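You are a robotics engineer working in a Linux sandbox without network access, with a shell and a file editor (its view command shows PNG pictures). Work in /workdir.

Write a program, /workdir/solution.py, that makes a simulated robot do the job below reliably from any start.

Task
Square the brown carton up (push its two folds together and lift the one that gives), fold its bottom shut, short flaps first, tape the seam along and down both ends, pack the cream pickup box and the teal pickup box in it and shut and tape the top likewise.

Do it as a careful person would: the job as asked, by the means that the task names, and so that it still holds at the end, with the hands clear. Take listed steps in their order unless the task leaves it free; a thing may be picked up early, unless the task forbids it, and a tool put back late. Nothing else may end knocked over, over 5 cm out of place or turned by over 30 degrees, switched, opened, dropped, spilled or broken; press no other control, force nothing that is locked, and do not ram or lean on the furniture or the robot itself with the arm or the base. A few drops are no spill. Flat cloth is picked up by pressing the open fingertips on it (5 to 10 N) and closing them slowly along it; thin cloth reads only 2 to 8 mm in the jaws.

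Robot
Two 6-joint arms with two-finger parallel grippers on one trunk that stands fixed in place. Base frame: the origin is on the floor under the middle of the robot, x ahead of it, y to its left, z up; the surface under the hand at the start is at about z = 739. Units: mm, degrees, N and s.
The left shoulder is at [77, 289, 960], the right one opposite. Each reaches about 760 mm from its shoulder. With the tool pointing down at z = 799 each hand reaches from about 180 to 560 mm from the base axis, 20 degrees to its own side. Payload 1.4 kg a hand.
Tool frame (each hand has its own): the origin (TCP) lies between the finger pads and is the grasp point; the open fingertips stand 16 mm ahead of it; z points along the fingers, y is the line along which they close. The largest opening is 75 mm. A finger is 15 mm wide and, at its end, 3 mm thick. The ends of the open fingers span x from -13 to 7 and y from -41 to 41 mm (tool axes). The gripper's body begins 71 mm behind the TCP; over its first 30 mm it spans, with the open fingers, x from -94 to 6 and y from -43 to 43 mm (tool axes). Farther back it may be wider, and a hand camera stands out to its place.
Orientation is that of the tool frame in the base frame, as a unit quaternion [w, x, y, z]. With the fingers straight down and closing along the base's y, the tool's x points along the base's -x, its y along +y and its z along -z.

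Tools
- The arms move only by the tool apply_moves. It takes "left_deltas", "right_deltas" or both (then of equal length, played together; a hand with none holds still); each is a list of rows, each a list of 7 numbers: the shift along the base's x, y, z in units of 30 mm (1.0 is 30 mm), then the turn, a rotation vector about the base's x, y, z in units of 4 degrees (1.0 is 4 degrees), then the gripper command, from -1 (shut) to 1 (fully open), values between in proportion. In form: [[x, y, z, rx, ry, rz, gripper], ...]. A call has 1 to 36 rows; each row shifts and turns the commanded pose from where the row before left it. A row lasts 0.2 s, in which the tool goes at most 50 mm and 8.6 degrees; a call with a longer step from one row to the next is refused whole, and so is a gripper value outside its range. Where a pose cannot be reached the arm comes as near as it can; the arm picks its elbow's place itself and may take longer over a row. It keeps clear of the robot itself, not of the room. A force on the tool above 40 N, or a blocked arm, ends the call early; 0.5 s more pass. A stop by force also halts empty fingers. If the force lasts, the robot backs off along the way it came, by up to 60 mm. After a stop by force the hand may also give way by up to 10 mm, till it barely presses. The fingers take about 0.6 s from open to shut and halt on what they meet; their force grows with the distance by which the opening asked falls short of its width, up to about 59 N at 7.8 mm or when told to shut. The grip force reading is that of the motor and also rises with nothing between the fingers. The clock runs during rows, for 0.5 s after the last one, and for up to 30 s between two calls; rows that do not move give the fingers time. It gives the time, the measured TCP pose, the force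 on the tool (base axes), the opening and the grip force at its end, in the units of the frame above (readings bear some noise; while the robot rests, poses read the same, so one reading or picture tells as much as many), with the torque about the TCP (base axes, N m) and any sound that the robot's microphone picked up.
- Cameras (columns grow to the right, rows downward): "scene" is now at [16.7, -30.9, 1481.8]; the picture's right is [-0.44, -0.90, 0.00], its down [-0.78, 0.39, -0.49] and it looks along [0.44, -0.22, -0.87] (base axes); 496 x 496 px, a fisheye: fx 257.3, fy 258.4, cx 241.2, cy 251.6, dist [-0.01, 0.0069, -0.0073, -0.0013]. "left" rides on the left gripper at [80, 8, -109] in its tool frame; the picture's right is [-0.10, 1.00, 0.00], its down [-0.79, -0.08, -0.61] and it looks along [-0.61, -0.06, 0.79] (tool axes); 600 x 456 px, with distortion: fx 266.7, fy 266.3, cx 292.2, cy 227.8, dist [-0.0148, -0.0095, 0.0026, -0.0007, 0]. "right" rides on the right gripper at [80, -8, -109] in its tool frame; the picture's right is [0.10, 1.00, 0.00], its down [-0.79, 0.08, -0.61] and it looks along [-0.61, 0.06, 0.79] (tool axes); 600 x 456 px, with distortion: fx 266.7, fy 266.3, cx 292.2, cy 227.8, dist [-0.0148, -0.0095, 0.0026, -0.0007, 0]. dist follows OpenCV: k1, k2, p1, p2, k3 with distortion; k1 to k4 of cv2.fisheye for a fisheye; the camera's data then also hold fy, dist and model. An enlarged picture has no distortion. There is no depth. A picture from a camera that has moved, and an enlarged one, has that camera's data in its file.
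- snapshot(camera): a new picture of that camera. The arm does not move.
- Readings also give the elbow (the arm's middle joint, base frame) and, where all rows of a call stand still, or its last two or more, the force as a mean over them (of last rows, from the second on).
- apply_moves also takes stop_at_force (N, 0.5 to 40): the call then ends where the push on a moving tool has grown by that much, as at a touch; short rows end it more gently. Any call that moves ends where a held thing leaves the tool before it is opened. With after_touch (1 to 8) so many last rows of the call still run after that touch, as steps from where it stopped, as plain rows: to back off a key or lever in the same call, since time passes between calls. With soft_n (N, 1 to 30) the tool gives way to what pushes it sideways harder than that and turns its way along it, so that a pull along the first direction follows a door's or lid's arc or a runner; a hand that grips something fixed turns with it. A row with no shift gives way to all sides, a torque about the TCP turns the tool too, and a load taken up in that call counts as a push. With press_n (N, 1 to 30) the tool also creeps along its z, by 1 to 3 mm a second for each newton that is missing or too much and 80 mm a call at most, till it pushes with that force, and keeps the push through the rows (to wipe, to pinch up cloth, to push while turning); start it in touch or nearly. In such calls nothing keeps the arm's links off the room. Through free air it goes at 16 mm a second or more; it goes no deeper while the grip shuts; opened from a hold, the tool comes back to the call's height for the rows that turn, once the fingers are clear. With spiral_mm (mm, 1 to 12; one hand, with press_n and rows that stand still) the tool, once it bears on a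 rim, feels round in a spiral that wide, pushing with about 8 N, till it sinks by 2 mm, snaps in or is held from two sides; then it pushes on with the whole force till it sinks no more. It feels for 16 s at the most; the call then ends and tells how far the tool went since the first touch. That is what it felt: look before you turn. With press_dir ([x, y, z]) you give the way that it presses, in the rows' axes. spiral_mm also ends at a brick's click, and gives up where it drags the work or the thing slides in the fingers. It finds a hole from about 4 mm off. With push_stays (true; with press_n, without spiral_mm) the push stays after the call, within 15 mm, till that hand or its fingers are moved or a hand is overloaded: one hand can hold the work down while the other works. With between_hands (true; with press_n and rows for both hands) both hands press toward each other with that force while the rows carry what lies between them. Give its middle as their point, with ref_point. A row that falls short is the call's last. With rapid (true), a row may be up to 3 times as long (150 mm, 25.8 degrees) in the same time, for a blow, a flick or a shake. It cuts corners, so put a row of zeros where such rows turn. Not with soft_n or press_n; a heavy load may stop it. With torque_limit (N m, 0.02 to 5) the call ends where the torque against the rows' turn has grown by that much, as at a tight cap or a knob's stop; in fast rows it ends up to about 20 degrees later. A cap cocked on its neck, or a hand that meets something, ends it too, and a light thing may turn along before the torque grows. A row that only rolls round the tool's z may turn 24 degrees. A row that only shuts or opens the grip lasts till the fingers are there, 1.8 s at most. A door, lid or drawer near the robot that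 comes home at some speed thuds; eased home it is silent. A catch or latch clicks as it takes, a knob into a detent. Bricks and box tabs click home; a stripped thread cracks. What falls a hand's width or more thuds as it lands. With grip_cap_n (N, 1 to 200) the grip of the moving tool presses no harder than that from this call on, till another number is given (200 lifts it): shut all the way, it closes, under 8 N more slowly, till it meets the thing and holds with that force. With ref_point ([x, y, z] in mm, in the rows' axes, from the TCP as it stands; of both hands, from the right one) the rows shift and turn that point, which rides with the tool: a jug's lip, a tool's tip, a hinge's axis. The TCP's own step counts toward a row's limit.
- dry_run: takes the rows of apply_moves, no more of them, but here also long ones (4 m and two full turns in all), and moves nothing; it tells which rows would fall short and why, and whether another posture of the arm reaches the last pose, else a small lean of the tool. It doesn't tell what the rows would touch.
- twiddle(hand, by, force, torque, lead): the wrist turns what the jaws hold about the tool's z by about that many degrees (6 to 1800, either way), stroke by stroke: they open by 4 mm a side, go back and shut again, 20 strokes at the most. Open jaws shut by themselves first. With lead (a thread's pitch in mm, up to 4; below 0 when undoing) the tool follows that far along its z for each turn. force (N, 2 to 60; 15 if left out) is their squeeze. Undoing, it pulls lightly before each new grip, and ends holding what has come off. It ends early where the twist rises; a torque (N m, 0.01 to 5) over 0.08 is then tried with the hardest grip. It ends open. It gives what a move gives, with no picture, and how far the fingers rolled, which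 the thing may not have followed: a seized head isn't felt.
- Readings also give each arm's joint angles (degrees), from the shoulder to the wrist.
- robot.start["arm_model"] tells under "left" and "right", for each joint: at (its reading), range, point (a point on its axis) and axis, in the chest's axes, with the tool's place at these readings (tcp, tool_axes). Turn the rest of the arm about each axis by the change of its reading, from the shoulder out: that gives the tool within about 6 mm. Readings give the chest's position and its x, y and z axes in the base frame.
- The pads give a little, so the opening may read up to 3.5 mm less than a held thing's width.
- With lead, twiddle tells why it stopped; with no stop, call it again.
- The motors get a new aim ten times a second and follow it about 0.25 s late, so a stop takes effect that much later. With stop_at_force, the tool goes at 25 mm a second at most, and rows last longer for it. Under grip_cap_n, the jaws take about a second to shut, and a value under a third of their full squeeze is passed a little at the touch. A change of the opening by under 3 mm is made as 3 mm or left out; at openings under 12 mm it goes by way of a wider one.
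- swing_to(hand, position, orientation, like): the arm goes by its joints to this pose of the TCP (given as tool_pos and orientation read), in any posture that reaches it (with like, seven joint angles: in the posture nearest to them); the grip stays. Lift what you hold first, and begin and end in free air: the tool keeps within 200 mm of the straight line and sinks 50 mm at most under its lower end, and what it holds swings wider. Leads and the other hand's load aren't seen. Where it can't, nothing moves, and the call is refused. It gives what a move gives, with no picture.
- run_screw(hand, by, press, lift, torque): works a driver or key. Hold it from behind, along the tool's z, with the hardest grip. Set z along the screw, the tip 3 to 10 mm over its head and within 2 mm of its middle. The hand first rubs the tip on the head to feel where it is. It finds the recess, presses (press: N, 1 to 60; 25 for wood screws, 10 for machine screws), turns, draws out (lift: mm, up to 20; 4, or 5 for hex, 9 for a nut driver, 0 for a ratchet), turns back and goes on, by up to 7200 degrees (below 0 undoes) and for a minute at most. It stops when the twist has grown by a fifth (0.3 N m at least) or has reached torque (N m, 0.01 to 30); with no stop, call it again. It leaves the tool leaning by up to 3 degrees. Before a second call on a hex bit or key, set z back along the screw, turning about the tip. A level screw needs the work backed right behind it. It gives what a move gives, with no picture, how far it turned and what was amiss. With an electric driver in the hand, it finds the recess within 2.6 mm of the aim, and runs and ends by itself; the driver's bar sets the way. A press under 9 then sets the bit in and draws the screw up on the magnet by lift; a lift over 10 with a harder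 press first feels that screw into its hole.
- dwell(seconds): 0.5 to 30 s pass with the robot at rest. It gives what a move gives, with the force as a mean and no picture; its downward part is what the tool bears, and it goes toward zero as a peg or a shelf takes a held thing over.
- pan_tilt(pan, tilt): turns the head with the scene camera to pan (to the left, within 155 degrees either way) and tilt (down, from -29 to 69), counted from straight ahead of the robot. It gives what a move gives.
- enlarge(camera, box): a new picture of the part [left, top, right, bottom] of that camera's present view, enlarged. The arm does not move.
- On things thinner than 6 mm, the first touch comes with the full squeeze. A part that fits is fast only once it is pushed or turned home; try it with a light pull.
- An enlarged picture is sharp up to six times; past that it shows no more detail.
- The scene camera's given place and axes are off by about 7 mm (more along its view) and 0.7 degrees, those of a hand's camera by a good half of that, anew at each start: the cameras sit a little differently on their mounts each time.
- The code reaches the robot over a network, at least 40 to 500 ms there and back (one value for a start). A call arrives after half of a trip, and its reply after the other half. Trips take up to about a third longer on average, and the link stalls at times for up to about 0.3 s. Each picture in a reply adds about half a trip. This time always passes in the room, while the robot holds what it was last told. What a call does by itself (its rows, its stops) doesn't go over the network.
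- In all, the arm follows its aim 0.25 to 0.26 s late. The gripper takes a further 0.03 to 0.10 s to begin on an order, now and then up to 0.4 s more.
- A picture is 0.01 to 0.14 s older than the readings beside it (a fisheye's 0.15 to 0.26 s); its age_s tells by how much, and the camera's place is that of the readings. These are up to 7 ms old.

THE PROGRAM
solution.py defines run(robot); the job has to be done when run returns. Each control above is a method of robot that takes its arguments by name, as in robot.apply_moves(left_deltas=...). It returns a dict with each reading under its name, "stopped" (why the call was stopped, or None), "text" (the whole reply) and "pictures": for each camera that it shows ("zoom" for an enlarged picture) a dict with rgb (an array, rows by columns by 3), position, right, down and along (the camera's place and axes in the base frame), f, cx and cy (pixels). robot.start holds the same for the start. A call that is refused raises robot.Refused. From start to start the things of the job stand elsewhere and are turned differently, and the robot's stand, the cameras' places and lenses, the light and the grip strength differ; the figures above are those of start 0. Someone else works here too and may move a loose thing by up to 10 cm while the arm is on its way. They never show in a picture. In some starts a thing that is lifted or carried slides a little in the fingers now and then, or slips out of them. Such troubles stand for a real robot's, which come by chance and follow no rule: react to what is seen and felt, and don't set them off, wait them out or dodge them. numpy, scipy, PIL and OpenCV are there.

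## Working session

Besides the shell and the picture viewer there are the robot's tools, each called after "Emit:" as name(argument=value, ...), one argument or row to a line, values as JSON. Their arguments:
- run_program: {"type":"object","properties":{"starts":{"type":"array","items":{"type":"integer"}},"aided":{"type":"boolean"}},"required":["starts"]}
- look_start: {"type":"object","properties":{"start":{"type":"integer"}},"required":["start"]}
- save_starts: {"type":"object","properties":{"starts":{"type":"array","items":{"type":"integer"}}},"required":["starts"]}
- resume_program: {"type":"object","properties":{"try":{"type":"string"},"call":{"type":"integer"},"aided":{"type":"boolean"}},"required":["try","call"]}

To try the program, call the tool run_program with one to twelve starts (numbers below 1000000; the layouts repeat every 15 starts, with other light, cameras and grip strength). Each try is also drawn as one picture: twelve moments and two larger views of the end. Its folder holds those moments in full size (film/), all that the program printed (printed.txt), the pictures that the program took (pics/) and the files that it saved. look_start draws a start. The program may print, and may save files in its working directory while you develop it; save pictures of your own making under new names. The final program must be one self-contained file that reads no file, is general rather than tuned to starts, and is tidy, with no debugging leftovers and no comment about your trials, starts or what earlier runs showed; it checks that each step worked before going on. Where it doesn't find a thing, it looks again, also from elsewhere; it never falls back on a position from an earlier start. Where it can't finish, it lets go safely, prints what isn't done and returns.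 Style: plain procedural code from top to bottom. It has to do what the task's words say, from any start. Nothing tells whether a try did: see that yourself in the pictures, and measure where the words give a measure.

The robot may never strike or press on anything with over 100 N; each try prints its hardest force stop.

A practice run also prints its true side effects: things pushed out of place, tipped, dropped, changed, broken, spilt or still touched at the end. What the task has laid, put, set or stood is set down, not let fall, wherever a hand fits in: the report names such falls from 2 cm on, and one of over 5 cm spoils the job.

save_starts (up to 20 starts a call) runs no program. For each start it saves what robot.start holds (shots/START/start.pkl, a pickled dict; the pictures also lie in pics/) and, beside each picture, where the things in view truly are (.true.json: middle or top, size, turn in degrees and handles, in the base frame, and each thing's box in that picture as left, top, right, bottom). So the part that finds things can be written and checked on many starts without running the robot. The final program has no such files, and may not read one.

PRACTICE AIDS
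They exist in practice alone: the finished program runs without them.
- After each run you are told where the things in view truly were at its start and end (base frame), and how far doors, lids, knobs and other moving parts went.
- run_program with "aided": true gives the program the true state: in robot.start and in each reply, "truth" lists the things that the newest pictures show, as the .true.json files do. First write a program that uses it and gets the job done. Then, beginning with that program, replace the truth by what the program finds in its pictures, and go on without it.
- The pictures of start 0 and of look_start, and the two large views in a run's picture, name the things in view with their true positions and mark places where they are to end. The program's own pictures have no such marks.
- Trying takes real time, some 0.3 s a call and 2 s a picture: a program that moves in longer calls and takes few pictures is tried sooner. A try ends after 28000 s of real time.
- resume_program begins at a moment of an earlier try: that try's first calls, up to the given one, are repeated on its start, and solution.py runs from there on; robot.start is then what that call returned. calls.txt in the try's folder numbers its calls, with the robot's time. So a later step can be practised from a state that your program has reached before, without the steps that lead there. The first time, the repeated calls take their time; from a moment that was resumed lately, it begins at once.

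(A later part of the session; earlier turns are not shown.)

View /workdir/m.png

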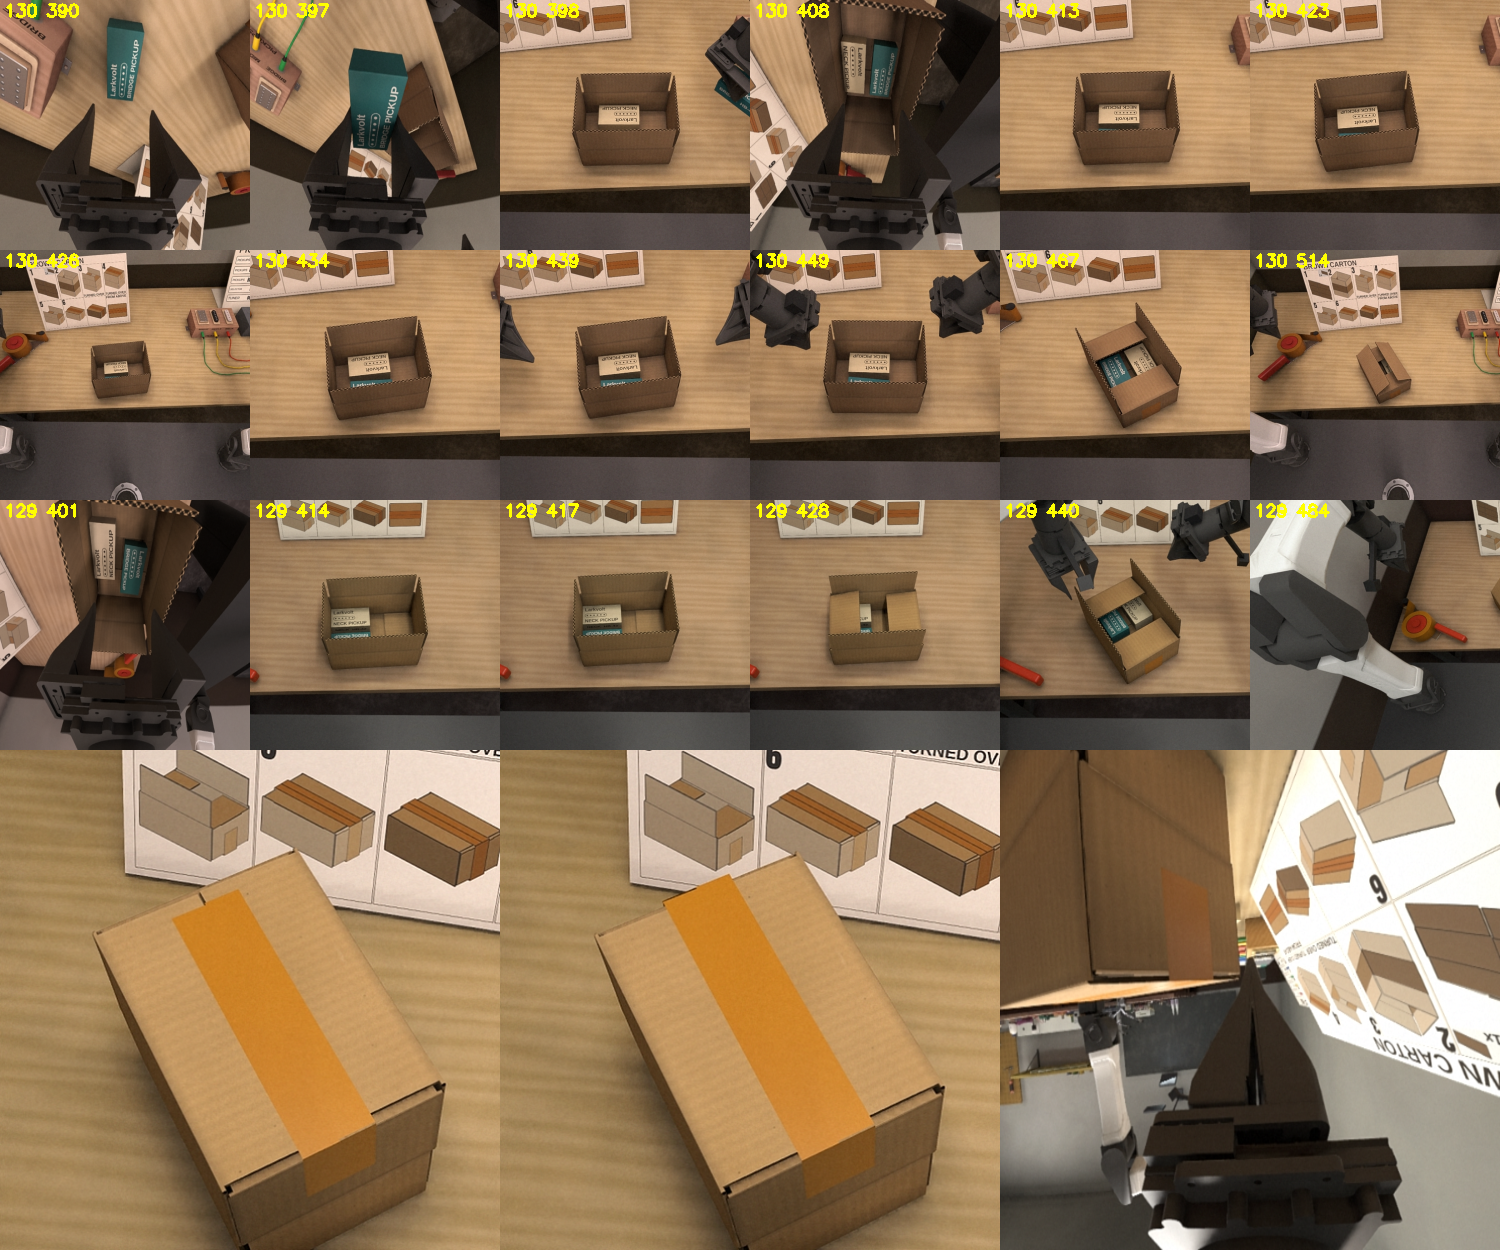

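```bash
cd /workdir && cmp solution.py solution_121.py && echo identical && python3 -m py_compile solution.py && echo compiles && wc -l solution.py && grep -n "def run" solution.py && (grep -nE "open\(|pickle|truth|imwrite|\.save\(" solution.py || echo "no file access or truth use")
```

```text
identical
compiles
2004 solution.py
1723:def run_roller(stretches, steer):
1992:def run(robot):
no file access or truth use
```

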